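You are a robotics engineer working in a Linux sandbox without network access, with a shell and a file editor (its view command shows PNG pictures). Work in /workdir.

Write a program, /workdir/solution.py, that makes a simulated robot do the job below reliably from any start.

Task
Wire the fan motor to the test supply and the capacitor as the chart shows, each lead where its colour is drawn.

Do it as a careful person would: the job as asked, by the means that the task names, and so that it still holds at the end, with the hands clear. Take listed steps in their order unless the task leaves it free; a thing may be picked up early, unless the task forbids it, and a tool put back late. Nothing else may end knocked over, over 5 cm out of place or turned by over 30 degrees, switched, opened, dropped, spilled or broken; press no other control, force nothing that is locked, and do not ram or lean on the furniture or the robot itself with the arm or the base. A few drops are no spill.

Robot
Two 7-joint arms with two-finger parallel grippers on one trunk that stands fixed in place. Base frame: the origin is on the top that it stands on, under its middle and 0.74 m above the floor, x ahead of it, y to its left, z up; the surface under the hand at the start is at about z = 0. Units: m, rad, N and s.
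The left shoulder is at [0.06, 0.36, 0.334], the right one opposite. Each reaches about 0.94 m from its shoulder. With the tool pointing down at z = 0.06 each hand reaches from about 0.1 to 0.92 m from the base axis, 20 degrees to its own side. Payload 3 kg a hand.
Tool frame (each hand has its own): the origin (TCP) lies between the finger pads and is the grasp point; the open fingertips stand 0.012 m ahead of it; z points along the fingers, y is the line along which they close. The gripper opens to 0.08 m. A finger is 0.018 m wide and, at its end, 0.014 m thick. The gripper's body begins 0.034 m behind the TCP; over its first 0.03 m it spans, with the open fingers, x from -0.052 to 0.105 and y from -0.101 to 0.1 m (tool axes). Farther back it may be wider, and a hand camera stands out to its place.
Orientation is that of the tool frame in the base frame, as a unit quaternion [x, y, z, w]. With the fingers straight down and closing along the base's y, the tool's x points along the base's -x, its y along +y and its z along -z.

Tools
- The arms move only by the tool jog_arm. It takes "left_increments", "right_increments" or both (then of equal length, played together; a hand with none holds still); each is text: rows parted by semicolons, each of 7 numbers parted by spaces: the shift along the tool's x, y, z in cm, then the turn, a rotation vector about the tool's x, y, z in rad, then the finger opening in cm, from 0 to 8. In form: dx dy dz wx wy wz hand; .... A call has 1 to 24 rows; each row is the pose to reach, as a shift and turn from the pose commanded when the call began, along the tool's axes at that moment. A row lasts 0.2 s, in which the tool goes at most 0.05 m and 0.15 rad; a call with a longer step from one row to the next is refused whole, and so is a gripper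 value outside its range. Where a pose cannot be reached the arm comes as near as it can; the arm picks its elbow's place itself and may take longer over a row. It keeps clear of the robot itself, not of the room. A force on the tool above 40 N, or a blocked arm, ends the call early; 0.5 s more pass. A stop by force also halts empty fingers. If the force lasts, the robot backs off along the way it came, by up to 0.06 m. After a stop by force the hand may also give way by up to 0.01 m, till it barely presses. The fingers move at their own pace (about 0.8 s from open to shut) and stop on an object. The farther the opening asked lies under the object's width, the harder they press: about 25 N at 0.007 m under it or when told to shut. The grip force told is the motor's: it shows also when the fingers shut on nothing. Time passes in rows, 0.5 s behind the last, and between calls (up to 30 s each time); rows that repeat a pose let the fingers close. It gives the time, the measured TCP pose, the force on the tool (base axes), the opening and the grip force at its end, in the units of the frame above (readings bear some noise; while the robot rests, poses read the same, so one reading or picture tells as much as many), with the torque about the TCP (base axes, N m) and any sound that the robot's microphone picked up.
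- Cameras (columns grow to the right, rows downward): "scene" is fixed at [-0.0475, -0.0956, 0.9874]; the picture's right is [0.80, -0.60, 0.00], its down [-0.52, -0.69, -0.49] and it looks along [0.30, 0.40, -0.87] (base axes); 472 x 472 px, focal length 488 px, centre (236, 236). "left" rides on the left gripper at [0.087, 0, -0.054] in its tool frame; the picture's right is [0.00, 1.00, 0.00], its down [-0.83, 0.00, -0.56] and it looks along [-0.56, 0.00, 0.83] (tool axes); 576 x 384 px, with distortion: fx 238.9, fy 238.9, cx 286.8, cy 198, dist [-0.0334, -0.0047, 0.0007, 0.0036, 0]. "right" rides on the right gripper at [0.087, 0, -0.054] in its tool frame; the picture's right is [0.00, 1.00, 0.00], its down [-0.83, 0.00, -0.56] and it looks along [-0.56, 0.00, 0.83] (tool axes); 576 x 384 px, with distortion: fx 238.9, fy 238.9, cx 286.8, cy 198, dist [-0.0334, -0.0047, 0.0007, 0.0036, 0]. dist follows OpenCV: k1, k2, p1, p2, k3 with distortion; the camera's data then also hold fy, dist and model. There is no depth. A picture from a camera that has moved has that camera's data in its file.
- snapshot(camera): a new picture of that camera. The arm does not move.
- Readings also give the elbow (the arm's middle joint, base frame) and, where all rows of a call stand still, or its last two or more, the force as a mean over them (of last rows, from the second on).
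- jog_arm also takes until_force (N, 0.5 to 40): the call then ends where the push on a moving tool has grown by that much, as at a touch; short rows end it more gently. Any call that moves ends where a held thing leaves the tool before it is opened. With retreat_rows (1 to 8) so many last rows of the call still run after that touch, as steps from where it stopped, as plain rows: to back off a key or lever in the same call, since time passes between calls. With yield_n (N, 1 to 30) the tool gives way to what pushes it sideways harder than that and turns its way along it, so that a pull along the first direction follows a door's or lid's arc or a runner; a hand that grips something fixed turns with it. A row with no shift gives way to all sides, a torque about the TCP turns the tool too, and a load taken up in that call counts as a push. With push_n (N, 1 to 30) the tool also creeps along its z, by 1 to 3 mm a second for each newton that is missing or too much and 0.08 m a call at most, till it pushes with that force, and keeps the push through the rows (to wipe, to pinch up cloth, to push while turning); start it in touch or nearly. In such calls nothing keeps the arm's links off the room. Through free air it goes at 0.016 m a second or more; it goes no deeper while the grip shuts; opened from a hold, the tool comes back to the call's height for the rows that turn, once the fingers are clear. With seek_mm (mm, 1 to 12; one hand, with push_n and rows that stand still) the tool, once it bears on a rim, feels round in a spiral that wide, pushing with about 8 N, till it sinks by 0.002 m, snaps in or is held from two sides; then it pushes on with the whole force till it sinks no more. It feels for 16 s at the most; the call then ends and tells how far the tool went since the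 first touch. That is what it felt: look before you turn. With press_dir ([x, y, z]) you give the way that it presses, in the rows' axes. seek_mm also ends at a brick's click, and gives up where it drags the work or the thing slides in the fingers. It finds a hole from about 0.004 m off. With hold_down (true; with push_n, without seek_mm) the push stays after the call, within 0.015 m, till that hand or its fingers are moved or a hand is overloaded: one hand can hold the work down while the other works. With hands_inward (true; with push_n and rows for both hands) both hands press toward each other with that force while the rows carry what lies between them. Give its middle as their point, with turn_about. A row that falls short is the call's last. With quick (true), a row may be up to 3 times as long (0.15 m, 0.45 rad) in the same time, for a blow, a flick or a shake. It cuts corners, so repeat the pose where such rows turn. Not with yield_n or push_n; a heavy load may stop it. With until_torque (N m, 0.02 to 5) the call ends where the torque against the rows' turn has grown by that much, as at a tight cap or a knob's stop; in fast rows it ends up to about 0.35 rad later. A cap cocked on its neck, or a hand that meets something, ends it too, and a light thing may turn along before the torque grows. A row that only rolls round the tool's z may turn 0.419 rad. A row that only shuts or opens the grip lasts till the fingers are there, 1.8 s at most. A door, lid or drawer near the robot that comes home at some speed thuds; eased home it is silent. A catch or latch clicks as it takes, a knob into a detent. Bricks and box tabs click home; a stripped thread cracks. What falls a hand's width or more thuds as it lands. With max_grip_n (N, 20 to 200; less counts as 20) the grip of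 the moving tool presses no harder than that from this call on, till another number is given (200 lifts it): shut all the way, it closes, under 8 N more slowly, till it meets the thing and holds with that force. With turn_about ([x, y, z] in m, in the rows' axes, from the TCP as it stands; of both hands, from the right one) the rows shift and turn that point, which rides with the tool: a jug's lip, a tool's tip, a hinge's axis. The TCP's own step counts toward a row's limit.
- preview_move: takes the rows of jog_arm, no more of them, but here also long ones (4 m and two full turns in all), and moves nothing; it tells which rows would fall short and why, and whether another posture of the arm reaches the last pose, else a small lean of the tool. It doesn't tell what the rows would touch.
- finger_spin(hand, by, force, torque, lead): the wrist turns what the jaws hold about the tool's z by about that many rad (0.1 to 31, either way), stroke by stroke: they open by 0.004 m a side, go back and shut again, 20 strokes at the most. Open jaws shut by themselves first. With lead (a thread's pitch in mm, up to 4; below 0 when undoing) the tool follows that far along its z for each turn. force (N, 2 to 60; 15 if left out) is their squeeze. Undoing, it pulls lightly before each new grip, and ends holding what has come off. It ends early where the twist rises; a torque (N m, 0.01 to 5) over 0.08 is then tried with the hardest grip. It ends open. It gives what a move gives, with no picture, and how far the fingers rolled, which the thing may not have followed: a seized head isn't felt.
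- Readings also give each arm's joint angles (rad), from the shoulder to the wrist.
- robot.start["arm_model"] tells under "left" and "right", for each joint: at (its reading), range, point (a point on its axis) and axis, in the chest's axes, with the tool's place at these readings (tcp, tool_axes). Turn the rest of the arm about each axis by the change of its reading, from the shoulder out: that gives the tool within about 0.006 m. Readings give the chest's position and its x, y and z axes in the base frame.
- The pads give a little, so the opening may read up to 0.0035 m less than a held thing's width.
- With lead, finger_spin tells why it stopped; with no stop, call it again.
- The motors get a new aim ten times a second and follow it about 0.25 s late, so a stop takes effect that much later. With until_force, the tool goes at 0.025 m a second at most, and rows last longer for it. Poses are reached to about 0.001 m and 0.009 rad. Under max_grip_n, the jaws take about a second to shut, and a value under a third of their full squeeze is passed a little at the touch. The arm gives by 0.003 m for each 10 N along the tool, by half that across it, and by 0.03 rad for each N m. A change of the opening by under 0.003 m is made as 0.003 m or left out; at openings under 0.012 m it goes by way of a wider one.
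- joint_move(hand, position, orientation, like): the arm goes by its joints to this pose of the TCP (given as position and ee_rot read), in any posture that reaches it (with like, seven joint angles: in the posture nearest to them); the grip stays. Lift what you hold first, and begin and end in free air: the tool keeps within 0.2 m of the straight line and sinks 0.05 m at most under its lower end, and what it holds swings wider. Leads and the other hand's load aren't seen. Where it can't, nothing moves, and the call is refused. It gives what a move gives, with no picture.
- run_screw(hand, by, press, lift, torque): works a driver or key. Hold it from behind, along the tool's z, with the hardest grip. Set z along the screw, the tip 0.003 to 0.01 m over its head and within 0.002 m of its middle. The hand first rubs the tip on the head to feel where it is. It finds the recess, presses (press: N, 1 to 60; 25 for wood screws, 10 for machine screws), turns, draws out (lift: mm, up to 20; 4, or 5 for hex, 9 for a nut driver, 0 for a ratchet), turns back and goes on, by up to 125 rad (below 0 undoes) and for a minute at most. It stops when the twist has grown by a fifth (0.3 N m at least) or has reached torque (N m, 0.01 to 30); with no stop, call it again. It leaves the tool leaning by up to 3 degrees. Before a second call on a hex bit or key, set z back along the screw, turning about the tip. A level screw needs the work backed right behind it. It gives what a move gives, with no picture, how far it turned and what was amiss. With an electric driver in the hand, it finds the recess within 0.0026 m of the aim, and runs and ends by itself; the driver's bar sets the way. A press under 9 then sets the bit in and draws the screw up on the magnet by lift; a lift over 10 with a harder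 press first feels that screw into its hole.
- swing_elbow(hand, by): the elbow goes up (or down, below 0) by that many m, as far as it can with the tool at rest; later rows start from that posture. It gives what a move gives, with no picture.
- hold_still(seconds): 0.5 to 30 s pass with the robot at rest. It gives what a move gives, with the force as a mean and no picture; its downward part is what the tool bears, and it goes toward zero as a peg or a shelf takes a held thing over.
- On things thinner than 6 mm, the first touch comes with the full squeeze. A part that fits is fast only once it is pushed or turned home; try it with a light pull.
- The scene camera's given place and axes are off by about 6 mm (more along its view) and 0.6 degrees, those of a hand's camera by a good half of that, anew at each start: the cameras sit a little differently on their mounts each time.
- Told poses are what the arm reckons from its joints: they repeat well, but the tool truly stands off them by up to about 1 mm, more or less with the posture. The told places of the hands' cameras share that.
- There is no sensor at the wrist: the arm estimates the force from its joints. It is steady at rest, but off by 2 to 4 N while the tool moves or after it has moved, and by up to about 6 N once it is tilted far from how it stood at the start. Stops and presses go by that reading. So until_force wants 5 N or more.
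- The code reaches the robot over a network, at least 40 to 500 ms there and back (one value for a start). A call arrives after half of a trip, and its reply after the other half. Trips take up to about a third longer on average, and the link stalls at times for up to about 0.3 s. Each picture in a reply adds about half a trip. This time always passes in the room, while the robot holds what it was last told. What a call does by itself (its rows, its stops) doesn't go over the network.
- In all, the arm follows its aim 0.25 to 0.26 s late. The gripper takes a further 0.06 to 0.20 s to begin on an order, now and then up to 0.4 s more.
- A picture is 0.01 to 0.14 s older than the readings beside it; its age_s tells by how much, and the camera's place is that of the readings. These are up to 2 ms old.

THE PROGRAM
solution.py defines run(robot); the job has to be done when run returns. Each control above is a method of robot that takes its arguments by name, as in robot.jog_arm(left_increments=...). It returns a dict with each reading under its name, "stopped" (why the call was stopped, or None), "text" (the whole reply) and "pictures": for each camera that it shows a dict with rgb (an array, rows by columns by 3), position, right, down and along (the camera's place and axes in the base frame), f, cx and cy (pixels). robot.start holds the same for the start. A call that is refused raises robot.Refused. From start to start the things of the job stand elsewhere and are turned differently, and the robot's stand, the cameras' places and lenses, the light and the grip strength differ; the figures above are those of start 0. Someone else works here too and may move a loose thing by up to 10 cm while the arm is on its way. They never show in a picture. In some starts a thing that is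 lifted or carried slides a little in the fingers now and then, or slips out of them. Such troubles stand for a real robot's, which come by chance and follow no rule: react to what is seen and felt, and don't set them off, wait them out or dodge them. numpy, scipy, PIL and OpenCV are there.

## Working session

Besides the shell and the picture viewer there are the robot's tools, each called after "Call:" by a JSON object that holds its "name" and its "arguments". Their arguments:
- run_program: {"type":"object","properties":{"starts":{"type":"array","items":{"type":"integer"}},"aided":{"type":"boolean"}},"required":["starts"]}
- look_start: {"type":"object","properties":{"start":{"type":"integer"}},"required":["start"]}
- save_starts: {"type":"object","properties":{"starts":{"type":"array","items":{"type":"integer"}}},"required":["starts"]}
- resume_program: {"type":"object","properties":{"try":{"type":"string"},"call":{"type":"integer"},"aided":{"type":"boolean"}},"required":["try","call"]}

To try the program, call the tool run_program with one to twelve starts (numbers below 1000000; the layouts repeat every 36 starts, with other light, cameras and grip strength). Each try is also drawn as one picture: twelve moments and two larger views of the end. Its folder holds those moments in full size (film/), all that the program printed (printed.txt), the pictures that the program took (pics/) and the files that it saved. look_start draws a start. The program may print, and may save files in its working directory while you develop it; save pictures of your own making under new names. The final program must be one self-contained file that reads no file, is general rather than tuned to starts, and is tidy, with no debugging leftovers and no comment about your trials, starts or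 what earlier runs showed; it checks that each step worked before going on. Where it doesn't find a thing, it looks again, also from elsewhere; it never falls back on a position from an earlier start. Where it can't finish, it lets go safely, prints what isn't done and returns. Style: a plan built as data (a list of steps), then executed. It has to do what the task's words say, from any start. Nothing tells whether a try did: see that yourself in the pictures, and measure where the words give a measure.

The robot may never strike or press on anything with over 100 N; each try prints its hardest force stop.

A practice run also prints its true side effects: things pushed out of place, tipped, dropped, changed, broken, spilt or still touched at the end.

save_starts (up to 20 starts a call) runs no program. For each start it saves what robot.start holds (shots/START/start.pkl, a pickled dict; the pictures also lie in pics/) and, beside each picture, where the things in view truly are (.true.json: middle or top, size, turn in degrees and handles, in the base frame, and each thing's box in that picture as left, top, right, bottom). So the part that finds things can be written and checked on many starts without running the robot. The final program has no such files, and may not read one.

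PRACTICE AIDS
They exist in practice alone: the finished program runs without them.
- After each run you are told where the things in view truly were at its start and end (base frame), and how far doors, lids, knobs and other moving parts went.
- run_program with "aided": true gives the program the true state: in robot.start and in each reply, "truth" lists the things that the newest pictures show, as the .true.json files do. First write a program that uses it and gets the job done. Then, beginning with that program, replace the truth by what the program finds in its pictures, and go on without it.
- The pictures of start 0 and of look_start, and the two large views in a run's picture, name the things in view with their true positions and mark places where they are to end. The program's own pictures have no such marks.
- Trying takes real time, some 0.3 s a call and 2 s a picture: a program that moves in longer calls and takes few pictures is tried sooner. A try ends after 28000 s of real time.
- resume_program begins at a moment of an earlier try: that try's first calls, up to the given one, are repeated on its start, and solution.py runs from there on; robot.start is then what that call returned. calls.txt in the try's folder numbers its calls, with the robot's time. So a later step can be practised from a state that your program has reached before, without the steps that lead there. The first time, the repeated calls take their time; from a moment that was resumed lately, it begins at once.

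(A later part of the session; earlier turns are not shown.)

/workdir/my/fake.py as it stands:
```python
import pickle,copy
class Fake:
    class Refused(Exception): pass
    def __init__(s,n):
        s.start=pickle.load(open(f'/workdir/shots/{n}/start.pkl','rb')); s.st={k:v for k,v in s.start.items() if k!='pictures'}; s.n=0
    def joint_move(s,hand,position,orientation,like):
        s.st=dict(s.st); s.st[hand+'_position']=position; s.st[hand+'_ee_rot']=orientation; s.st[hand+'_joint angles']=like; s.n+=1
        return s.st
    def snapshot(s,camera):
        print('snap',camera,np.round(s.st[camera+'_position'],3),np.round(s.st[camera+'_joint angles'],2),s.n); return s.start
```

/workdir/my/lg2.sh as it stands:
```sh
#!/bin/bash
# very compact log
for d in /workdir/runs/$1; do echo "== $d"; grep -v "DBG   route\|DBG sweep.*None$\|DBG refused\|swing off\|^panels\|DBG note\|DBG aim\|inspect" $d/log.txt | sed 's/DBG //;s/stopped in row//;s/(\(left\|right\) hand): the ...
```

```bash
cd /workdir; my/lg2.sh "049_start52" 120; my/lg2.sh "049_start49" 120;  my/lg2.sh "049_start37" 120
```

```text
== /workdir/runs/049_start52

GO blue(0.200,0.172,116) l1/40 skew -> (0.480,0.115,60) cost 5.6 t 57 snap 7
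GO yellow(0.106,0.226,115) l1/40 -> (0.170,0.110,120) cost 9.8 t 125 snap 10
GO yellow(0.179,0.126,90) l1/20 S cost 9.3 t 182 snap 12 |p12 [-3.8 -0.5 -0.6] [ 1 3 -3] sunk11.8  |p28 [ 1.1 -0.3 -0.1] SNAP 
GO yellow(0.120,0.140,-108) r1/11 skew S cost 10.1 t 305 snap 14 |p12 [-4. -2. 1.1] [-1 -3 -1] sunk13.4  |p28 [ 1.1 -2.3 1. ] SNAP 
GO blue(0.286,-0.059,177) l0/-40 skew -> (0.270,-0.015,-180) cost 5.6 t 380 snap 17
GO blue(0.273,-0.012,170) l1/0 -> (0.295,0.010,-180) cost 0.8 t 436 snap 21
GO blue(0.293,0.015,156) l1/0 -> (0.270,0.035,150) cost 0.5 t 481 snap 25
GO blue(0.271,0.034,150) l1/20 -> (0.245,0.060,150) cost 0.6 t 520 snap 29
GO blue(0.244,0.060,148) l1/20 -> (0.220,0.035,150) cost 0.3 t 564 snap 33
GO blue(0.220,0.035,150) l1/20 -> (0.195,0.060,150) cost 0.3 t 597 snap 37
GO blue(0.194,0.060,150) l1/20 -> (0.220,0.035,150) cost 3.3 t 629 snap 41
GO blue(0.220,0.036,149) l1/20 -> (0.195,0.060,150) cost 0.3 t 662 snap 45
GO blue(0.196,0.060,149) l1/20 -> (0.220,0.035,170) cost 0.3 t 697 snap 49
GO blue(0.219,0.040,157) l1/20 -> (0.195,0.060,170) cost 0.6 t 734 snap 53
GO blue(0.195,0.065,157) l1/40 -> (0.195,0.035,170) cost 0.6 t 778 snap 57
GO blue(0.195,0.037,165) l0/20 -> (0.220,0.060,170) cost 0.5 t 816 snap 61
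GO blue(0.219,0.068,150) l1/20 -> (0.220,0.035,170) cost 0.3 t 859 snap 65
GO blue(0.218,0.040,158) l1/20 -> (0.195,0.060,170) cost 0.6 t 895 snap 69
GO blue(0.195,0.064,160) l0/20 -> (0.170,0.085,170) cost 1.4 t 937 snap 73
GO blue(0.171,0.088,158) l1/40 -> (0.195,0.060,170) cost 3.6 t 982 snap 77
GO red(0.199,0.705,-62) l0/20 -> (0.490,0.785,-60) cost 1.0 t 1017 snap 80
GO black(0.095,0.645,-73) l1/20 S cost 3.2 t 1083 snap 83 |p12 [-2.8 -0. 0.3] [-1 2 -4] sunk7.7  |p28 [ 1.9 -0.1 0.6] SNAP 
GO black(0.163,0.819,73) l1/35 S cost 1.7 t 1177 snap 86 |p12 [-3.7 -0.1 0.4] [ 2 3 -4] sunk7.6  |p28 [0.8 0. 0.6] SNAP 
GO red(0.502,0.792,-22) l0/18 S cost 4.0 t 1227 snap 89 |p12 [-11. 0.2 1.8] [-2 2 -4] sunk6.8  |p28 [-10.8 0.2 1.9] [-27 2 -4]  |p14 [-8.2 -0.3 0.2] [-13 3 1]  |p14 [-4.7 -0.6 -0.9] [-14 3 2]  |p28 [ 0.9 -0.9 -2. ] SNAP 
GO red(0.157,0.761,74) l1/35 S cost 2.2 t 1324 snap 91 |p12 [-4.5 -0.7 0.6] [ 1 3 -4] sunk7.5  |p28 [-3.5 -0.7 1.1] [-28 2 -6]  |p28 [-3.5 -0.7 1.1] [-28 1 -6]  |pS8 [ 0.8 -0.6 1.4] [-31 3 -6]  |p30 [ 8.1 -0.7 1. ] SNAP 
GO blue(0.195,0.065,157) l1/20 -> (0.480,0.115,60) cost 1.6 t 1442 snap 96
GO blue(0.345,-0.080,-169) l0/0 cable21 -> (0.320,-0.015,-180) cost 11.3 t 1516 snap 100
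GO blue(0.339,-0.080,-167) l0/0 cable21 -> (0.320,-0.015,-180) cost 10.5 t 1556 snap 104
there is no way to take the blue lead to START
GO blue(0.447,0.160,117) l1/20 -> (0.445,0.110,120) cost 3.9 t 1604 snap 111
GO blue(0.331,-0.072,-172) l0/15 cable21 -> (0.320,-0.015,-180) cost 17.1 t 1640 snap 115
GO blue(0.326,-0.071,-169) l0/15 cable21 -> (0.320,-0.015,-180) cost 10.6 t 1674 snap 118
end 1758.8 ['COMMON', 'FEED', 'LINK', 'LIVE', 'MAIN', 'NEUTRAL'] |Not wired: START, OUT
== /workdir/runs/049_start49

GO yellow(0.161,0.253,126) l1/15 cable16 -> (0.195,0.185,90) cost 9.8 t 78 snap 8
GO yellow(0.205,0.184,89) l1/35 S cost 10.2 t 126 snap 11 |p12 [-10.2 -2.4 -3.1] [-2 1 3] sunk7.0  |p28 [-7.4 -1.4 -2. ] [-26 -2 3]  |p28 [-3.9 -1.2 -1. ] [-24 0 6]  |pS8 [-3.1 -1.1 -1.1] [-2 -1 1] |p30 [ 2.1 -0.6 -0.4] SNAP 
GO yellow(0.146,0.139,-97) r1/20 skew S cost 8.8 t 281 snap 13 |p12 [-3.6 -0.7 0.8] [0 0 2] sunk4.0  |p28 [-0. -0.9 1. ] SNAP 
GO blue(0.348,0.098,96) l1/0 S cost 8.5 t 367 snap 15 |p12 [-15.9 -1.1 2.9] [ 0 -1 0] sunk6.0  |p28 [-15.7 -1.8 3.1] [-27 5 2]  |p14 [-15.6 -1.7 2.1] [-14 3 5]  |p14 [-9.4 -2.8 -1.4] [-5 0 -2]  |p14 [-7.6 -2.5 -1.4] [-13 1 3]  |p28 [-6.8 -3. -1.5] [-30 7 4]  |pS8 [ 1.9 -2.7 -2.1] [-1 0 1] |KNOCK 7 passed its limit at 74 N (the readings [0.2435, 0.4319, 0.0502] [0.494, -0.3594, 0.5957] |p30 [ 7.5 -2.1 0.4] SNAP
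GO blue(0.150,0.090,-92) r1/11 S cost 4.7 t 543 snap 17 |p12 [-3.4 -1.1 0.6] [-1 -1 2] sunk7.9  |p28 [ 2.1 -1.3 -0. ] SNAP 
GO black(0.163,0.690,-64) l1/40 -> (0.145,0.660,-60) cost 0.5 t 633 snap 22
GO black(0.116,0.665,-59) l1/20 skew S cost 6.1 t 668 snap 25 |p12 [-6.1 -1.1 -0.4] [-2 1 2] sunk12.5  |p28 [-5.3 -1.3 -0.2] [-30 3 0]  |p28 [-5. -1.3 -0.2] [-29 0 0]  |pS8 [ 0. -1.4 -0.8] SNAP
GO black(0.162,0.819,73) l1/35 S cost 2.0 t 784 snap 28 |p12 [-4. -1.1 -0.4] [-2 2 -1] sunk13.1  |p28 [ 1.3 -1.2 0.3] SNAP 
GO red(0.405,0.664,-108) l0/0 cable8 -> (0.445,0.760,-90) cost 4.6 t 842 snap 30
GO red(0.440,0.757,-92) l0/18 S cost 4.3 t 882 snap 33 |p12 [-7.3 -1.3 -0.1] [-3 -1 2] sunk11.3  |p28 [-2. -1.7 0.4] SNAP 
GO red(0.164,0.779,74) l1/35 S cost 2.2 t 1003 snap 35 |p12 [ 1.8 -0.8 0.3] SNAP sunk5.9 
end 1101.4 ['COMMON', 'FEED', 'LINK', 'LIVE', 'MAIN', 'NEUTRAL', 'OUT', 'START'] |All four leads are plugged in as the chart shows.
== /workdir/runs/049_start37

GO yellow(0.126,0.253,124) r0/20 -> (0.170,0.185,90) cost 9.8 t 75 snap 8
GO yellow(0.171,0.188,85) l1/35 S cost 11.2 t 147 snap 11 |p12 [-4.8 0.2 1. ] [ 0 -2 0] sunk7.6  |p28 [0.5 0.2 1.3] SNAP 
GO yellow(0.144,0.143,-97) r1/20 skew S cost 9.3 t 283 snap 13 |p12 [-8. -0.4 0.9] [-2 0 1] sunk6.8  |p28 [-7.6 -0.7 1.1] [-27 -1 -2]  |p28 [-7.6 -0.7 1.1] [-28 -2 -2]  |pS8 [-4.4 -0.5 1.3] [-32 -3 -4]  |p30 [ 1.6 -0.7 1.2] SNAP 
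GO blue(0.336,0.109,120) l1/0 skew S cost 10.8 t 370 snap 15 |a move of the left hand was refused: row 1 steps farther than a row can; nothing moved
GO blue(0.345,0.116,101) r1/0 S cost 11.0 t 525 snap 19 |p12 [-11.3 -0.2 -0.3] [-3 0 1] sunk7.4  |p28 [-1.1 0.4 -1.1] SNAP 
GO blue(0.143,0.104,-92) r1/6 S cost 4.6 t 637 snap 21 |p12 [-4.4 0.4 -0.5] [-2 -1 1] sunk13.2  |p28 [-0.4 -0. 0.3] SNAP 
GO red(0.191,0.681,-51) l0/20 -> (0.489,0.785,-60) cost 1.0 t 700 snap 23
GO black(0.110,0.818,-157) l0/-40 skew -> (0.070,0.860,-150) cost 2.9 t 778 snap 27
GO black(0.074,0.862,-150) l1/20 S cost 3.8 t 807 snap 29 |p12 [-9.5 -0.9 -2.4] [ 2 -2 -1] sunk9.4  |p28 [-0.3 -0.7 -1.2] SNAP 
GO black(0.154,0.854,72) l1/35 S cost 1.4 t 913 snap 32 |p12 [-4. 0.2 0.2] [ 0 -1 0] sunk6.4  |p28 [1.4 0.1 0.6] SNAP 
GO red(0.491,0.781,-69) l0/18 S cost 3.8 t 960 snap 34 |p12 [-12.8 -0.5 -0.4] [-7 -2 1] sunk0.0 MISS |p12 [-7.2 -1.5 -7.1] [-1 -1 1] sunk5.7  |p28 [-6.9 -1.6 -6.9] [-28 2 5]  |p28 [-6.8 -1.6 -6.9] [-28 2 5]  |pS8 [-1.2 -1.4 -7.1] [-2 0 1] |KNOCK 14 passed its limit at 43 N (the reading [0.248, 0.5107, 0.0464] [0.4938, -0.3604, 0.5959] |p30 [ 6.7 -0.9 -6. ] [ 2 -2 2] |p28 [ 6.9 -0.9 -5.8] [-28 2 6]  |p28 [ 6.9 -0.9 -5.8] [-28 3 6]  |KNOCK 4 passed its limit at 45 N (the readings [0.2482, 0.5107, 0.0467] [0.4937, -0.3607, 0.5959] |pS14 [ 6.9 -0.9 -5.7] [0 0 0] |p30 [ 7.1 -0.9 -5.5] [-28 3 7] 
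the plug did not snap into MAIN
GO red(0.489,0.794,-67) l1/20 S cost 3.8 t 1172 snap 37 |p12 [-5. 0.4 0.3] [ 0 0 -1] sunk11.2  |p28 [-4.2 0.2 0.5] [-27 3 -3]  |p28 [-3.6 0.3 0.5] [-25 1 -2]  |pS8 [0.7 0.2 0.1] SNAP
GO red(0.136,0.846,88) l1/35 S cost 1.7 t 1276 snap 39 |p12 [-0.6 0.5 0.5] SNAP sunk4.1 
end 1373.8 ['COMMON', 'FEED', 'LINK', 'LIVE', 'MAIN', 'NEUTRAL', 'OUT', 'START'] |All four leads are plugged in as the chart shows.
```

```bash
cd /workdir && my/lg2.sh "049_start61" 120; my/lg2.sh "049_start7[01]" 120
```

```text
== /workdir/runs/049_start61

GO yellow(0.214,0.081,117) l1/20 S cost 11.1 t 70 snap 8 |p12 [ 0. -0.3 0.2] SNAP sunk5.9 
GO yellow(0.127,0.123,-101) r1/0 S cost 6.5 t 190 snap 10 |p12 [ 0.2 -0.8 0.2] SNAP sunk5.5 
GO blue(0.393,0.050,75) r1/0 S cost 9.0 t 255 snap 12 |p12 [-18.6 6.2 8.4] [ 0 1 -2] sunk0.0  |p12 [-24.1 8.3 1.6] [-1 0 -3] sunk0.0  |p12 [-17.7 -2.1 6.6] [ 0 1 -1] sunk0.0 
the plug did not snap into START
GO blue(0.394,0.049,73) r1/0 S cost 16.3 t 454 snap 16 |p12 [-7.9 -0.3 -0.1] [ 1 2 -3] sunk4.0  |KNOCK 3 passed its limit at 40 N (the reading [0.3066, 0.7846, 0.4599] [0.226, 0.3778, 0.0413] |p12 [-17.2 3.1 -6.1] [0 1 0] sunk0.1  |p12 [-9.6 -0.4 0.1] [-1 0 -2] sunk7.7 
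the plug did not snap into START
GO blue(0.393,0.048,68) r1/6 S cost 18.2 t 696 snap 19 |p12 [-6.2 0.4 -1. ] [-3 2 1] sunk6.5  |p28 [ 2.3 0.9 -1.7] SNAP 
GO blue(0.166,0.060,-102) l0/5 S cost 4.4 t 820 snap 21 |p12 [-6.3 -0.2 0.2] [0 0 0] sunk7.3  |p28 [-1.7 -0.4 0.3] SNAP 
GO black(0.155,0.575,-93) l1/35 skew S cost 7.4 t 889 snap 23 |p12 [-9.3 -0.3 0.4] [-1 -1 2] sunk7.0  |p28 [-3.7 -0.6 1. ] SNAP 
GO black(0.162,0.766,73) l1/20 S cost 3.0 t 1004 snap 25 |p12 [-4.8 0.1 0.4] [ 0 -1 2] sunk7.2  |p28 [-0.1 0.2 0.5] SNAP 
GO red(0.308,0.695,-94) l0/10 S cost 6.4 t 1063 snap 27 |p12 [-1.3 -0.5 0.4] SNAP sunk6.2 
GO red(0.166,0.721,71) l1/20 S cost 3.0 t 1161 snap 29 |p12 [-0.7 -0. 0.2] SNAP sunk6.3 
end 1246.4 ['COMMON', 'FEED', 'LINK', 'LIVE', 'MAIN', 'NEUTRAL', 'OUT', 'START'] |All four leads are plugged in as the chart shows.
== /workdir/runs/049_start70

GO yellow(0.195,0.082,56) l1/20 S cost 9.9 t 74 snap 8 |p12 [-3.7 -0.2 1.4] [ 0 -1 0] sunk8.2  |p28 [ 0.5 -0.1 1. ] SNAP 
GO yellow(0.125,0.135,-97) r1/20 skew S cost 10.2 t 202 snap 10 |p12 [-7.3 0.4 0. ] [-2 -2 1] sunk7.5  |p28 [-1.8 -0.2 0.5] SNAP 
GO blue(0.380,0.140,96) l1/0 S cost 8.8 t 287 snap 12 |a move of the left hand was refused: row 1 steps farther than a row can; nothing moved
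GO blue(0.380,0.140,102) r1/0 S cost 10.4 t 433 snap 15 |p12 [-14.9 -0.9 1.8] [-2 -1 0] sunk5.3  |p28 [-14.8 -0.8 1.9] [-28 -6 3]  |p14 [-14.8 -0.5 1.7] [-14 -7 6]  |p14 [-13.7 0.2 0.7] [-14 -10 5]  |p14 [-8.1 1.3 -2. ] [-15 -8 4]  |p14 [-7.7 1.2 -2.1] [-15 -4 2]  |p28 [-7.6 1.2 -2.1] [-28 -7 3]  |pS8 [-2.6 1.2 -3.3] SNAP
GO blue(0.141,0.103,-90) r1/6 S cost 4.7 t 560 snap 17 |p12 [-4.2 0.2 0.6] [-2 -3 0] sunk6.1  |p28 [ 0.3 -0.1 1.2] SNAP 
GO black(0.170,0.631,-71) l1/35 S cost 3.2 t 624 snap 19 |p12 [-3.4 -0.8 -0.9] [ 0 0 -1] sunk13.5  |p28 [ 0.6 -0.6 -0.1] SNAP 
GO black(0.176,0.817,70) l1/35 S cost 1.9 t 735 snap 23 |p12 [ 0.6 -0.7 1. ] SNAP sunk16.7 
GO red(0.258,0.722,-83) l0/25 S cost 4.1 t 786 snap 25 |p12 [ 2.8 0.1 -0. ] SNAP sunk5.1 
GO red(0.155,0.768,71) l1/35 S cost 2.0 t 885 snap 27 |p12 [ 0.3 -0.5 0.5] SNAP sunk5.8 
end 981.5 ['COMMON', 'FEED', 'LINK', 'LIVE', 'MAIN', 'NEUTRAL', 'OUT', 'START'] |All four leads are plugged in as the chart shows.
== /workdir/runs/049_start71

GO yellow(0.233,0.210,88) l1/20 skew S cost 19.4 t 62 snap 7 |down [ 14.2 2.9 -50.7] [0.3, -2.3, -0.3] 2 changed by as much as was asked; 
the fingers did not get down to the yellow lead
GO yellow(0.234,0.212,89) l1/0 cable8 -> (0.195,0.085,90) cost 7.7 t 86 snap 9
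GO yellow(0.202,0.090,85) l1/20 S cost 9.3 t 144 snap 12 |p12 [-11.4 -0.1 -2. ] [-1 -2 0] sunk7.7  |p28 [-10.1 -0.1 -1.3] [-30 -3 0]  |p14 [-5.9 0.3 0.1] [-11 -3 -2]  |p28 [-0.3 0.6 0.9] SNAP 
GO yellow(0.137,0.135,-97) r1/20 skew S cost 9.1 t 284 snap 14 |p12 [-7.3 -0.4 0.1] [-3 -1 1] sunk6.7  |p28 [-2. -0.9 0.7] SNAP 
GO blue(0.327,0.096,96) l1/0 S cost 8.9 t 360 snap 16 |a move of the left hand was refused: row 1 steps farther than a row can; nothing moved
GO blue(0.322,0.095,110) r1/0 S cost 11.3 t 502 snap 19 |p12 [-6.6 1.1 -1.4] [-2 1 1] sunk7.4  |p28 [-1.4 1.4 -1.1] SNAP 
GO blue(0.145,0.104,-91) r1/6 S cost 4.7 t 611 snap 21 |p12 [-4.1 -0.5 0. ] [-2 0 -1] sunk7.2  |p28 [ 0.1 -0.4 0.3] SNAP 
GO black(0.189,0.790,-81) l1/20 S cost 2.9 t 679 snap 23 |p12 [-4. -0. -0.1] [-2 -2 -1] sunk7.5  |p28 [ 0.5 -0. 0.6] SNAP 
GO black(0.164,0.820,75) l1/35 S cost 1.8 t 777 snap 27 |p12 [-5. -0.2 1.1] [-1 -3 0] sunk7.9  |p28 [-0.4 -0.3 1.7] SNAP 
GO red(0.316,0.780,-69) l0/10 S cost 3.5 t 831 snap 29 |p12 [-11.8 -0.8 -2.1] [-1 -2 -1] sunk8.8  |p28 [-7. -0.7 -1.1] [-28 2 6]  |p28 [-6.6 -0.9 -1. ] [-27 2 5]  |pS8 [-4.4 -0.7 -0.8] [4 0 0] |p30 [-1.9 -0.4 -0.2] SNAP 
GO red(0.163,0.759,72) l1/35 S cost 2.2 t 930 snap 31 |p12 [-5.5 -0.6 0.4] [ 0 -3 0] sunk6.5  |p28 [-0.4 -0.6 0.6] SNAP 
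end 1033.5 ['COMMON', 'FEED', 'LINK', 'LIVE', 'MAIN', 'NEUTRAL', 'OUT', 'START'] |All four leads are plugged in as the chart shows.
```

```bash
cd /workdir && awk '/^GO blue/{c++} c==1' runs/049_start70/log.txt | cut -c1-260 | head -30; grep -n "" runs/049_start70/calls.txt | sed -n 105,140p | cut -c1-200
```

```text
GO blue(0.380,0.140,96) l1/0  -> socket cost 8.8 t 287 snap 12
DBG note 13 blu(0.380,0.141,97)18 blu(0.328,0.133,100)13
DBG aim [-0.2  0.8  0.8] 0.94
DBG sweep True 8 0.12 [ 0.04  0.12 -0.01 -0.02 -0.07  0.1   0.04] [0.325 0.035 0.208] None
DBG sweep True 8 0.19 [ 0.18  0.19 -0.07 -0.02 -0.17  0.14  0.14] [ 0.234 -0.037  0.398] None
DBG sweep True 8 0.12 [ 0.12  0.11 -0.09 -0.02 -0.1   0.09  0.09] [0.215 0.044 0.297] None
DBG sweep True 5 0.21 [ 0.21  0.2  -0.21 -0.03 -0.19  0.18  0.14] [0.226 0.092 0.191] None
DBG sweep True 2 0.14 [ 0.16  0.07 -0.17 -0.01 -0.07  0.08  0.03] [0.246 0.083 0.145] None
DBG sweep False 4 0.15 [-0.46  0.14  0.56  0.21  1.06  0.28 -0.91] [0.246 0.107 0.116] None
DBG refused left [-1.34, -0.03, 1.81, 2.8, -2.27, -0.35, 0.17] [-1.8, 0.11, 2.37, 3.01, -1.21, -0.07, -0.75] [0.024, 0.019] it found no way there; nothing moved
DBG sweep False 1 1.53 [-0.58  0.15  0.71  0.21  1.16  0.31 -0.89] [0.246 0.107 0.116] None
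DBG refused left [-1.23, -0.04, 1.66, 2.81, -2.37, -0.38, 0.15] [-1.81, 0.11, 2.37, 3.01, -1.22, -0.07, -0.74] [0.033, 0.019] it found no way there; nothing moved
DBG sweep False 1 1.59 [-0.69  0.16  0.84  0.2   1.23  0.31 -0.86] [0.246 0.107 0.116] None
DBG refused left [-1.11, -0.06, 1.53, 2.81, -2.44, -0.39, 0.12] [-1.81, 0.11, 2.37, 3.01, -1.21, -0.07, -0.74] [0.024, 0.021] it found no way there; nothing moved
DBG sweep False 1 1.6 [-0.81  0.16  0.96  0.2   1.29  0.31 -0.8 ] [0.246 0.107 0.116] None
DBG refused left [-1.0, -0.06, 1.41, 2.81, -2.5, -0.39, 0.06] [-1.81, 0.11, 2.37, 3.01, -1.21, -0.07, -0.74] [0.019, 0.023] it found no way there; nothing moved
DBG sweep False 1 1.53 [-0.92  0.13  1.1   0.21  1.34  0.32 -0.73] [0.246 0.107 0.116] None
DBG refused left [-0.89, -0.03, 1.27, 2.81, -2.55, -0.39, -0.02] [-1.81, 0.11, 2.37, 3.01, -1.21, -0.07, -0.74] [0.018, 0.025] it found no way there; nothing moved
DBG sweep False 1 1.44 [-1.    0.09  1.27  0.2   1.39  0.33 -0.63] [0.246 0.107 0.116] None
DBG refused left [-0.81, 0.02, 1.1, 2.81, -2.61, -0.4, -0.12] [-1.81, 0.11, 2.37, 3.01, -1.22, -0.07, -0.74] [0.017, 0.021] it found no way there; nothing moved
DBG sweep False 1 1.52 [-1.02  0.08  1.44  0.18  1.43  0.33 -0.5 ] [0.246 0.107 0.116] None
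DBG refused left [-0.78, 0.03, 0.93, 2.83, -2.64, -0.4, -0.24] [-1.81, 0.11, 2.37, 3.01, -1.21, -0.07, -0.74] [0.018, 0.025] it found no way there; nothing moved
DBG sweep False 1 1.05 [-1.01  0.07  1.6   0.17  1.45  0.32 -0.35] [0.246 0.107 0.116] None
DBG refused left [-0.79, 0.03, 0.77, 2.84, -2.67, -0.4, -0.39] [-1.81, 0.11, 2.37, 3.01, -1.22, -0.07, -0.74] [0.021, 0.023] it found no way there; nothing moved
DBG sweep False 1 1.26 [-1.01  0.02  1.72  0.15  1.46  0.29 -0.2 ] [0.246 0.107 0.116] None
DBG refused left [-0.79, 0.09, 0.65, 2.86, -2.67, -0.36, -0.54] [-1.81, 0.11, 2.37, 3.01, -1.22, -0.07, -0.74] [0.022, 0.024] it found no way there; nothing moved
DBG sweep False 1 1.18 [-0.99 -0.02  1.83  0.14  1.45  0.27 -0.06] [0.246 0.107 0.116] None
DBG refused left [-0.81, 0.13, 0.55, 2.87, -2.67, -0.34, -0.69] [-1.81, 0.11, 2.37, 3.01, -1.22, -0.07, -0.74] [0.023, 0.025] it found no way there; nothing moved
DBG sweep False 1 1.35 [-0.96 -0.04  1.94  0.15  1.45  0.27  0.08] [0.246 0.107 0.116] None
DBG refused left [-0.84, 0.15, 0.43, 2.86, -2.66, -0.34, -0.83] [-1.81, 0.11, 2.37, 3.01, -1.22, -0.07, -0.74] [0.022, 0.022] it found no way there; nothing moved
105:105 300.2 s joint_move
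106:106 301.1 s jog_arm
107:107 301.4 s snapshot
108:108 304.2 s jog_arm
109:109 306.0 s jog_arm
110:110 307.1 s jog_arm
111:111 316.7 s jog_arm
112:112 326.4 s jog_arm
113:113 327.7 s joint_move
114:114 336.0 s jog_arm
115:115 341.5 s jog_arm
116:116 342.7 s joint_move
117:117 345.6 s jog_arm
118:118 346.6 s joint_move
119:119 351.8 s jog_arm
120:120 353.2 s jog_arm
121:121 354.4 s jog_arm
122:122 355.6 s jog_arm
123:123 356.9 s jog_arm
124:124 358.0 s jog_arm
125:125 359.2 s jog_arm
126:126 360.4 s jog_arm
127:127 361.6 s jog_arm
128:128 362.8 s jog_arm
129:129 364.0 s jog_arm
130:130 365.2 s jog_arm
131:131 366.3 s jog_arm
132:132 367.6 s jog_arm
133:133 368.8 s jog_arm
134:134 371.3 s jog_arm
135:135 373.1 s jog_arm
136:136 375.4 s joint_move
137:137 378.1 s jog_arm
138:138 379.6 s joint_move
139:139 388.1 s jog_arm
140:140 395.9 s jog_arm
```

```bash
cd /workdir && for d in runs/04[349]_start*; do echo "$d $(grep -c 'sweep False' $d/log.txt) $(grep -c 'DBG refused' $d/log.txt) $(grep '^GO \(blue\|yellow\).*socket' $d/log.txt | awk '{printf "%s:%s ", substr($2,1,1), $3}')"; done
```

```text
runs/043_start1 1 1 y:l1/35 y:r1/20 y:r1/20 y:r1/20 y:r1/20 b:r1/0 b:r1/6 
runs/043_start11 14 1 y:r1/0 y:r1/0 y:l1/20 y:r1/20 b:r1/0 b:r1/0 b:r1/0 b:r1/0 b:r1/12 
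runs/043_start12 0 0 y:l1/35 y:r1/20 b:r1/0 b:r1/6 
runs/043_start14 1 1 y:l1/20 y:r1/20 b:r1/0 b:r1/6 
runs/043_start15 0 1 y:l1/20 y:r1/20 b:r1/6 b:r1/6 
runs/043_start17 2 1 y:l1/20 y:r1/20 b:r1/0 b:r1/6 
runs/043_start21 0 1 y:l1/35 y:r1/20 y:r1/20 y:r0/18 b:r1/0 b:r1/6 
runs/043_start25 0 1 y:r1/0 y:r1/0 b:r1/0 b:r1/12 
runs/043_start5 0 1 y:l1/35 y:r1/20 b:r1/0 b:r1/6 
runs/043_start7 0 1 y:l1/20 y:r1/20 b:r1/0 b:r1/6 
runs/043_start8 0 1 y:l1/20 y:r1/20 b:r1/0 b:r1/6 
runs/043_start9 0 1 y:l1/20 y:r1/20 b:r1/0 b:r1/6 
runs/044_start11 0 1 y:r1/0 y:r1/0 b:r1/0 b:r1/0 b:l0/10 
runs/044_start18 0 1 y:l1/20 y:r1/20 b:r1/0 b:r1/6 
runs/044_start19 0 1 y:l1/20 y:r1/20 b:r1/0 b:r1/6 
runs/044_start20 0 1 y:l1/35 y:r1/20 b:r1/0 b:r1/6 
runs/044_start22 0 1 y:l1/35 y:r1/20 b:r1/0 b:r1/6 
runs/044_start23 0 1 y:l1/20 y:r1/20 b:r1/0 b:r1/0 
runs/044_start24 0 1 y:l1/20 y:r1/20 b:r1/0 b:r1/0 
runs/044_start26 0 1 y:l1/35 y:r1/20 b:r1/0 b:r1/6 y:l0/10 
runs/044_start28 0 1 y:l1/35 y:r1/20 b:r1/0 b:r1/0 
runs/044_start30 1 3 y:l1/20 y:l0/5 y:l0/5 y:l0/5 b:r1/6 b:r1/6 
runs/044_start31 0 1 y:l1/35 y:r1/20 b:r1/0 b:r1/6 
runs/044_start33 0 1 y:l1/35 y:r1/20 b:r1/0 b:r1/0 
runs/049_start36 1 1 y:l1/20 y:r1/20 b:l1/0 b:r1/0 
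runs/049_start37 17 25 y:l1/35 y:r1/20 b:l1/0 b:r1/0 b:r1/6 
runs/049_start38 0 0 y:r1/0 y:r1/0 b:r1/0 b:r1/11 
runs/049_start39 0 1 y:l1/20 y:r1/11 b:l1/0 b:r1/6 
runs/049_start46 2 3 y:r1/11 y:r1/11 y:r1/11 y:r1/11 y:r1/11 b:r1/11 b:r1/0 
runs/049_start47 0 1 y:r1/0 y:r1/0 b:r1/0 b:r1/20 
runs/049_start49 0 1 y:l1/35 y:r1/20 b:l1/0 b:r1/11 
runs/049_start52 1 3 y:l1/20 y:r1/11 
runs/049_start61 1 2 y:l1/20 y:r1/0 b:r1/0 b:r1/0 b:r1/6 b:l0/5 
runs/049_start68 0 3 y:r1/20 b:r1/0 
runs/049_start70 15 16 y:l1/20 y:r1/20 b:l1/0 b:r1/0 b:r1/6 
runs/049_start71 17 18 y:l1/20 y:l1/20 y:r1/20 b:l1/0 b:r1/0 b:r1/6 
```

```bash
cd /workdir && cat my/t43.py my/t30.py; sed -n 1,200p my/dev.py | head -80
```

```text
exec(open('/workdir/my/t30.py').read().split("def one")[0]); P=builtins.print
order=['LINK','FEED','START','OUT','COMMON','NEUTRAL','MAIN','LIVE']
n,s=int(sys.argv[1]),sys.argv[2]; x,y,yaw=map(float,sys.argv[3:6])
j=fake_job(n); b=j.bench; pl=j.planner; b.seated=set(order[:order.index(s)])
H=Plug(CHART[s],np.array([x,y,np.radians(yaw)]),np.zeros((0,3)),0); b.loose=[H]
puts=pl.ways_to_socket(s)
if len(sys.argv)>6: puts=[w for w in puts if f"{w.hand[0]}{w.hold.flip}/{np.degrees(w.hold.pitch):.0f}"==sys.argv[6]]
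r=pl.route_to_socket(H,puts); P(r and desc(r),r and r.take.hold.back)
if r:
  arm=j.body.arms[r.take.hand]
  with j.body.alone(r.take.hand):
    for q in r.path[-12:]:
        o,a=held_frame(arm.pose(q),r.take.hold); own,room=j.body.clearance(r.take.hand,q[None],.013)
        P('tip',((o+a[:,0]*PIN)*1000).round(),'ypr',Rotation.from_matrix(a).as_euler('ZYX',degrees=True).round(),'lee',(pl.leeway(H,r.take.hold)(*arm.pose(q[None]))[0,:3]*1000).round(1),'own %.1f room %.1f'%(own.min()*1e3,room.min()*1e3))
exec(open('/workdir/my/dev.py').read())
from multiprocessing import Pool
import builtins
def print(*a): pass
def desc(r): 
    h=r.take.hold; roll=np.degrees(Rotation.from_matrix(held_frame(r.put.poses[-1],h)[1]).as_rotvec()[0])
    return f"{r.take.hand[0]}{h.flip}/{np.degrees(h.pitch):.0f}"+(f"/{roll:.0f}" if not r.put.plug else '')+('c' if h.site else 's' if r.take.opening==WIDE else '')+f":{r.cost:.0f}"
def best(j,H,s):
    pl=j.planner; puts=pl.ways_to_socket(s)
    if not puts: return 'NOPUT'
    r=pl.route_to_socket(H,puts)
    if r: return desc(r)
    r=pl.route_to_stage(H,puts); return 'STAGE '+desc(r) if r else 'NONE'
def one(n):
    j=fake_job(n); b=j.bench; pl=j.planner; out=[]; t=time.time(); hd=lambda s:sorted(b.plugs(CHART[s]),key=b.leads_the_way,reverse=True)
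    for pair in (('LINK','START'),('COMMON','MAIN')):
        P=hd(pair[1])
        if P and min(p.spot[0] for p in P)<b.panels[1,0]-.02:
            r=next(filter(None,(pl.route_aside(x,PANEL_OF[b.partner(pair[1])]) for x in P)),None); out.append('aside '+(desc(r) if r else 'NONE'))
            if r: H=r.put.plug; b.loose=[p for p in b.loose if p.colour!=H.colour]+[H,H._replace(spot=H.spot-.25*heading(H.spot[2]))]; b.moved[H.colour]=H.spot,True
        for s in pair:
            P=hd(s)
            if len(P)==2: out.append(f"{s[:3]} {best(j,P[0],s)}")
            b.loose=[p for p in b.loose if p.colour!=CHART[s]]; b.seated|={s,b.partner(s)}
    return f'{n} '+' | '.join(out)+f' {time.time()-t:.0f}s'
if __name__=='__main__':
    with Pool(2) as p:
        for o in p.imap(one,[int(a) for a in sys.argv[1:]] or range(36)): builtins.print(o,flush=True)
import glob,json,sys,time,pickle,os
for f in ('src/core','src/motion','src/vision','src/leads','src/panels','src/bench','src/plan','src/task'): exec(open(f'/workdir/{f}.py').read())
np.set_printoptions(precision=4,suppress=True,linewidth=170)
def load(f):
    d=json.load(open(f[:-4]+'.json')); d['rgb']=cv2.imread(f)[:,:,::-1]; return d
def pics(run,cam='left'): return [f for f in sorted(glob.glob(f'/workdir/runs/{run}/pics/*_{cam}.png')) if '/000_' not in f]
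def truth_plugs(n):
    out={}
    for f in glob.glob(f'/workdir/shots/{n%36}/pics/*.true.json')+glob.glob(f'/workdir/runs/007_start{n}/pics/*.true.json'):
        for t in json.load(open(f))['things']:
            if t['name'].endswith(' plug') and 'yaw' in t:
                d=heading(np.radians(t['yaw']+90)); out[tuple(np.round(t['centre'][:2],2))]=(t['name'].split()[0],np.array(t['centre'])*[1,1,0]+[0,0,.0065]+.012*d,np.arctan2(d[1],d[0]))
    return list(out.values())
OFFS={**{n:(0,0) for n in range(36)},4:(-.05,-.05),32:(-.05,0),10:(-.05,.05),27:(-.05,.05),29:(-.05,.05),2:(0,-.05),11:(0,-.05),25:(0,-.05)}
def draw(v,items,name=None,k=1):
    im=(255*(v.rgb/255)**.8).astype(np.uint8)[:,:,::-1].copy()
    if k!=1: im=cv2.resize(im,None,fx=k,fy=k,interpolation=cv2.INTER_CUBIC)
    for spot,txt in items:
        P=(v.project(place(spot,np.array([(.018,0),(0,0),(0,.0065),(-.028,.0065),(-.028,-.0065),(0,-.0065),(0,0)])))+.5)*k-.5
        cv2.polylines(im,[np.round(P*8).astype(np.int32)],False,(0,255,0),1,cv2.LINE_AA,3); cv2.putText(im,txt,tuple(int(a) for a in P[0]+6),0,.35,(255,255,255),1)
    if name: cv2.putText(im,name,(3,12),0,.45,(0,255,255),1)
    return im
def sheet(ims,cols,f='/workdir/my/z.png'):
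    ims=list(ims)
    while len(ims)%cols: ims.append(ims[0]*0)
    cv2.imwrite(f,np.vstack([np.hstack(ims[i:i+cols]) for i in range(0,len(ims),cols)]))
def crop(v,spot,txt='',half=.04,S=250,img=None):
    c=v.project(place(spot,np.array([(-.01,0)])))[0]; h=max(int(half*v.focal[0]/abs((place(spot,np.zeros((1,2)))[0]-v.position)@v.axes[:,2])),12); k=S/(2*h); x0,y0=int(c[0])-h,int(c[1])-h
    src=(255*(v.rgb/255)**.8).astype(np.uint8)[:,:,::-1] if img is None else cv2.cvtColor((np.clip(img,0,1)*255).astype(np.uint8),cv2.COLOR_GRAY2BGR)
    im=cv2.resize(cv2.copyMakeBorder(src,400,400,400,400,0)[y0+400:y0+400+2*h,x0+400:x0+400+2*h],(S,S),interpolation=cv2.INTER_CUBIC)
    P=(v.project(place(spot,np.array([(.018,0),(0,.0065),(-.028,.0065),(-.028,-.0065),(0,-.0065)])))+.5-[x0,y0])*k-.5
    for p in P: cv2.circle(im,tuple(int(round(a)) for a in p),1,(0,255,0),-1)
    cv2.putText(im,txt,(3,12),0,.4,(0,255,255),1); return im
def overlay(v,B,k=2,g=.7):
    im=cv2.resize((255*(v.rgb/255)**g).astype(np.uint8)[:,:,::-1],None,fx=k,fy=k,interpolation=cv2.INTER_CUBIC)
    def line(P):
        if (((P-v.position)@v.axes[:,2])<.03).any(): return
        cv2.polylines(im,[np.round(((v.project(P)+.5)*k-.5)*8).astype(np.int32)],False,(0,255,0),1,cv2.LINE_AA,3)
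    for b in B:
        if b.round_about is not None:
            a=np.linspace(0,2*PI,30); j=b.round_about
            for s in (-1,1):
                L=np.zeros((30,3)); L[:,j]=s*b.half[j]; L[:,j-1]=np.cos(a)*b.half[j-1]; L[:,j-2]=np.sin(a)*b.half[j-1]; line(b.middle+L@b.axes.T)
            continue
        for j in range(3):
            for s in ((1,1),(1,-1),(-1,1),(-1,-1)):
                L=np.zeros((8,3)); L[:,j]=np.linspace(-1,1,8); L[:,j-1],L[:,j-2]=s; line(b.middle+(L*b.half)@b.axes.T)
    return im

def DEBUG(*a): pass
def true_panels(n):
    ox,oy=OFFS[n%36]; return np.array([[.26+ox,.645+oy],[.26+ox,.49+oy],[.26+ox,.225+oy]])
CHART=dict(LIVE='red',MAIN='red',NEUTRAL='black',COMMON='black',LINK='yellow',FEED='yellow',START='blue',OUT='blue')
exec(open('/workdir/my/fake.py').read())
def fake_job(n):
    j=Job(Fake(n%36)); j.bench.panels=true_panels(n); j.body.furniture=furniture(j.bench.panels); j.bench.chart=CHART
    j.bench.loose=[Plug(c,np.r_[f[:2],y],np.array([np.r_[(f-heading(y)*(.052+.01*k))[:2],y] for k in range(12)]),0) for c,f,y in truth_plugs(n)]
    return j
def scatter(x,y,c,xr,yr,cr,W=560,H=380,gx=None,gy=None):
    im=np.full((H,W,3),255,np.uint8); X=lambda v:int((v-xr[0])/(xr[1]-xr[0])*W); Y=lambda v:int(H-(v-yr[0])/(yr[1]-yr[0])*H)
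    for v in np.arange(np.ceil(xr[0]/gx)*gx,xr[1],gx): cv2.line(im,(X(v),0),(X(v),H),(215,)*3); cv2.putText(im,'%g'%round(v,4),(X(v)+2,H-3),0,.35,(0,0,0))
    for v in np.arange(np.ceil(yr[0]/gy)*gy,yr[1],gy): cv2.line(im,(0,Y(v)),(W,Y(v)),(215,)*3); cv2.putText(im,'%g'%round(v,4),(2,Y(v)-2),0,.35,(0,0,0))
    col=cv2.applyColorMap((ramp(np.array(c,float),*cr)*255).astype(np.uint8)[:,None],cv2.COLORMAP_JET)[:,0]
    for a,b,k in zip(x,y,col): cv2.circle(im,(X(a),Y(b)),2,[int(v*.85) for v in k],-1)
    return im
```

```bash
cd /workdir && awk '/^GO blue/{c++} c>=1&&c<=3' runs/049_start61/log.txt | grep -v "sweep True.*None$" | cut -c1-230 | head -60; for s in 38 47; do my/lg2.sh 049_start$s 120 | grep blue; done; my/lg2.sh "049_start3[69]" | grep blue
```

```text
GO blue(0.393,0.050,75) r1/0  -> socket cost 9.0 t 255 snap 12
DBG note 13 blu(0.391,0.050,75)28 blu(0.335,0.039,75)28
DBG aim [-1.6  0.6  0. ] 1.04
DBG p12 [-18.6   6.2   8.4] [ 0  1 -2] sunk0.0 
DBG p12 [-24.1   8.3   1.6] [-1  0 -3] sunk0.0 
DBG p12 [-17.7  -2.1   6.6] [ 0  1 -1] sunk0.0 
DBG refused right [1.08, 0.9, 0.27, 1.76, -0.26, -0.16, -1.7] [0.66, 1.11, 0.71, 1.57, -1.61, 0.18, -0.74] [0.002, 0.03] it found no way there; nothing moved
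DBG note 14 blu(0.393,0.049,73)20
the plug did not snap into START
DBG note 15 blu(0.271,-0.103,170)28
DBG note 16 blu(0.271,-0.104,176)28 blu(0.394,0.049,73)28
DBG   route blue [0.394 0.049 1.279] right 1 6 0.016 None cost 1.2 8.5 6.7 51
DBG   route blue [0.394 0.049 1.279] left 1 0 0.024 None cost 0.0 8.8 169.9 51
DBG   route blue [0.394 0.049 1.279] right 1 6 0.016 None cost 3.3 8.5 7.7 53
DBG   route blue [0.394 0.049 1.279] left 1 0 0.024 None cost 2.2 8.8 170.0 50
DBG   route blue [0.394 0.049 1.279] left 1 0 0.024 None cost 2.2 8.8 169.9 53
DBG   route blue [0.394 0.049 1.279] left 1 0 0.024 None cost 0.0 9.2 136.1 51
DBG   route blue [0.394 0.049 1.279] right 1 6 0.016 None cost 3.3 8.5 7.4 50
DBG   route blue [0.394 0.049 1.279] right 1 0 0.016 None cost 1.1 11.5 3.5 53
GO blue(0.394,0.049,73) r1/0  -> socket cost 16.3 t 454 snap 16
DBG note 17 blu(0.393,0.049,73)28 blu(0.271,-0.104,176)28
DBG aim [-0.8 -0.2 -0.4] 1.01
DBG p12 [-7.9 -0.3 -0.1] [ 1  2 -3] sunk4.0 
DBG KNOCK stopped in row 3 (right hand): the force on the tool passed its limit at 40 N (the reading [0.3066, 0.7846, 0.4599] [0.226, 0.3778, 0.0413]
DBG p12 [-17.2   3.1  -6.1] [0 1 0] sunk0.1 
DBG p12 [-9.6 -0.4  0.1] [-1  0 -2] sunk7.7 
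DBG note 18 blu(0.391,0.048,68)9
the plug did not snap into START
DBG note 19 blu(0.393,0.048,68)28 blu(0.324,-0.060,-157)28
DBG   route blue [0.393 0.048 1.185] right 1 6 0.016 None cost 1.1 9.2 7.7 51
DBG   route blue [0.393 0.048 1.185] left 1 0 0.024 None cost 0.0 9.5 169.9 51
DBG   route blue [0.393 0.048 1.185] right 1 6 0.016 None cost 3.3 9.2 6.7 54
DBG   route blue [0.393 0.048 1.185] left 1 0 0.024 None cost 2.2 9.5 169.9 50
DBG   route blue [0.393 0.048 1.185] right 1 6 0.016 None cost 3.4 9.2 6.7 50
DBG   route blue [0.393 0.048 1.185] left 1 0 0.024 None cost 2.2 9.5 170.0 54
DBG   route blue [0.393 0.048 1.185] left 1 0 0.024 None cost 0.0 10.8 136.0 52
GO blue(0.393,0.048,68) r1/6  -> socket cost 18.2 t 696 snap 19
DBG note 20 blu(0.392,0.048,67)28 blu(0.324,-0.060,-157)28
DBG aim [-1.9 -0.2  0. ] 0.88
DBG sweep False 7 0.05 [-0.03  0.02  0.04  0.01 -0.02  0.02  0.  ] [0.222 0.373 0.078] None
DBG refused right [0.66, 1.14, 0.89, 1.51, -1.3, 0.71, -1.09] [0.62, 1.16, 0.93, 1.52, -1.32, 0.73, -1.08] [0.001, 0.03] it found no way there; nothing moved
DBG p12 [-6.2  0.4 -1. ] [-3  2  1] sunk6.5 
DBG p28 [ 2.3  0.9 -1.7] SNAP 
DBG note 21 blu(0.166,0.060,-102)28
DBG   route blue [0.166 0.06  4.507] left 0 5 0.024 None cost 0.4 1.5 2.1 20
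GO blue(0.244,0.093,82) l1/20 -> (0.480,0.065,60) cost 1.4 t 63 snap 7
GO blue(0.473,0.069,87) r1/0 S cost 9.0 t 295 snap 14 |p12 [-11.9 -3. 1.2] [-1 3 -4] sunk6.4  |p28 [-11.7 -2.9 1.2] [-29 -3 0]  |p14 [-10.3 -2.1 0.8] [-13 -3 2]  |p14 [-5. -1.3 -0.5] [-14 -6 3]  |p28 [-0.5 -0.7 -1.4] SNAP 
GO blue(0.130,0.047,-93) r1/11 S cost 4.5 t 412 snap 16 |p12 [-4.5 -0.7 0.9] [-1 1 -2] sunk7.5  |p28 [-4.3 -0.9 1.1] [-28 -1 -4]  |p28 [-1. -0.8 0.9] SNAP 
GO blue(0.346,0.048,78) r1/0 S cost 8.9 t 264 snap 11 |p12 [-3. 1. 0.1] [-1 0 0] sunk3.0  |p28 [-2.3 1.2 -0.5] [-27 -6 -1]  |p28 [-2.2 1.3 -0.6] SNAP 
GO blue(0.131,0.046,-94) r1/20 S cost 4.6 t 385 snap 13 |p12 [-3.2 0.7 1.3] [-1 1 0] sunk12.5  |p28 [-3. 0.6 1.3] [-28 0 -3]  |p28 [-2.9 0.6 1.3] [-28 0 -4]  |pS8 [-3. 0.8 1. ] [ 0 2 -1] |p30 [1.2 0.8 1. ] SNAP 
GO blue(0.213,0.253,128) l1/15 cable12 -> (0.480,0.114,60) cost 9.0 t 61 snap 7
GO blue(0.334,0.092,161) l1/0 S cost 8.7 t 336 snap 14 |sweep False 2 0.16 [-0.4 0.08 0.43 0.11 0.49 0.15 -0.43] [0.25 0.092 0.118] 6 (left hand): the arm was blocked |p12 [-7. -0.5 -0.2] [ 0 1 -1] sunk11.2  |p28 [-1.7 -0.8 -0.1] SNAP 
GO blue(0.266,0.142,-73) l0/-40 -> (0.220,0.085,-70) cost 1.0 t 457 snap 16
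GO blue(0.223,0.120,-86) r1/0 S cost 6.8 t 488 snap 18 |p12 [0.1 0.9 0.3] SNAP sunk6.0 
GO blue(0.335,0.134,99) l1/0 skew S cost 10.9 t 306 snap 12 |p12 [-4.2 -0.4 -0.1] [ 1 -1 1] sunk13.1  |p28 [-1.1 -0.5 0.3] SNAP 
GO blue(0.148,0.095,-92) r1/6 S cost 4.6 t 435 snap 14 |p12 [-5.6 0.3 0.8] [-2 2 3] sunk7.3  |p28 [-0.9 -0.4 1.1] SNAP 
```

```bash
cd /workdir && grep "DBG note\|^GO" runs/049_start52/log.txt | cut -c1-170 | head -34; cat my/sn.py; python my/sn.py 049_start52 3 0.9 0.8 9 15 16 17 19 20
```

```text
DBG note 7 blu(0.200,0.172,116)28 blu(0.154,0.149,116)28
GO blue(0.200,0.172,116) l1/40 skew -> (0.480,0.115,60) cost 5.6 t 57 snap 7
DBG note 8 yel(0.107,0.224,116)14 yel(0.060,0.202,115)6 blu(0.200,0.173,117)28 blu(0.154,0.149,116)28
DBG note 9 blu(0.476,0.131,86)2
DBG note 10 yel(0.060,0.202,120)28 yel(0.106,0.226,115)28 blu(0.287,-0.059,-180)28 blu(0.476,0.131,86)2
GO yellow(0.106,0.226,115) l1/40  -> (0.170,0.110,120) cost 9.8 t 125 snap 10
DBG note 11 yel(0.061,0.203,120)28 yel(0.106,0.227,116)28 blu(0.287,-0.059,-180)28 blu(0.476,0.131,86)2
DBG note 12 yel(0.179,0.126,90)9 yel(0.094,0.160,99)16
GO yellow(0.179,0.126,90) l1/20  -> socket cost 9.3 t 182 snap 12
DBG note 13 yel(0.093,0.162,102)17 yel(0.179,0.126,93)28
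DBG note 14 yel(0.120,0.140,-108)15
GO yellow(0.120,0.140,-108) r1/11 skew -> socket cost 10.1 t 305 snap 14
DBG note 15 yel(0.123,0.141,-106)17
DBG note 16 blu(0.286,-0.059,177)28
DBG note 17 blu(0.286,-0.059,177)28
GO blue(0.286,-0.059,177) l0/-40 skew -> (0.270,-0.015,-180) cost 5.6 t 380 snap 17
DBG note 18 blu(0.286,-0.059,-180)28
DBG note 19 blu(0.274,-0.012,171)28
DBG note 20 blu(0.274,-0.011,171)28
DBG note 21 blu(0.273,-0.012,170)28
GO blue(0.273,-0.012,170) l1/0  -> (0.295,0.010,-180) cost 0.8 t 436 snap 21
DBG note 22 
DBG note 23 
DBG note 24 
DBG note 25 blu(0.293,0.015,156)28
GO blue(0.293,0.015,156) l1/0  -> (0.270,0.035,150) cost 0.5 t 481 snap 25
DBG note 26 
DBG note 27 
DBG note 28 blu(0.272,0.034,147)21
DBG note 29 blu(0.271,0.034,150)28
GO blue(0.271,0.034,150) l1/20  -> (0.245,0.060,150) cost 0.6 t 520 snap 29
DBG note 30 blu(0.272,0.034,148)28
DBG note 31 blu(0.245,0.059,149)11
DBG note 32 blu(0.246,0.060,150)10
import sys,pickle,numpy as np,cv2,glob
# usage: sn.py run cols scale gamma n n n  -> my/z.png from snapNN.pkl
r=glob.glob('/workdir/runs/'+sys.argv[1]+'*')[0]; cols=int(sys.argv[2]); sc=float(sys.argv[3]); g=float(sys.argv[4])
ims=[]
for n in sys.argv[5:]:
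    s=pickle.load(open(f'{r}/snap{int(n):02d}.pkl','rb'))
    im=(255*(np.asarray(s['pic']['rgb'])/255.)**g).astype(np.uint8)[...,::-1]
    im=cv2.resize(im,None,fx=sc,fy=sc,interpolation=cv2.INTER_CUBIC).copy()
    cv2.putText(im,f"{n} t{s['state']['time_s']:.0f}",(5,18),0,.6,(0,255,255),2); ims.append(im)
while len(ims)%cols: ims.append(0*ims[0])
cv2.imwrite('/workdir/my/z.png',np.vstack([np.hstack(ims[i:i+cols]) for i in range(0,len(ims),cols)]))
```

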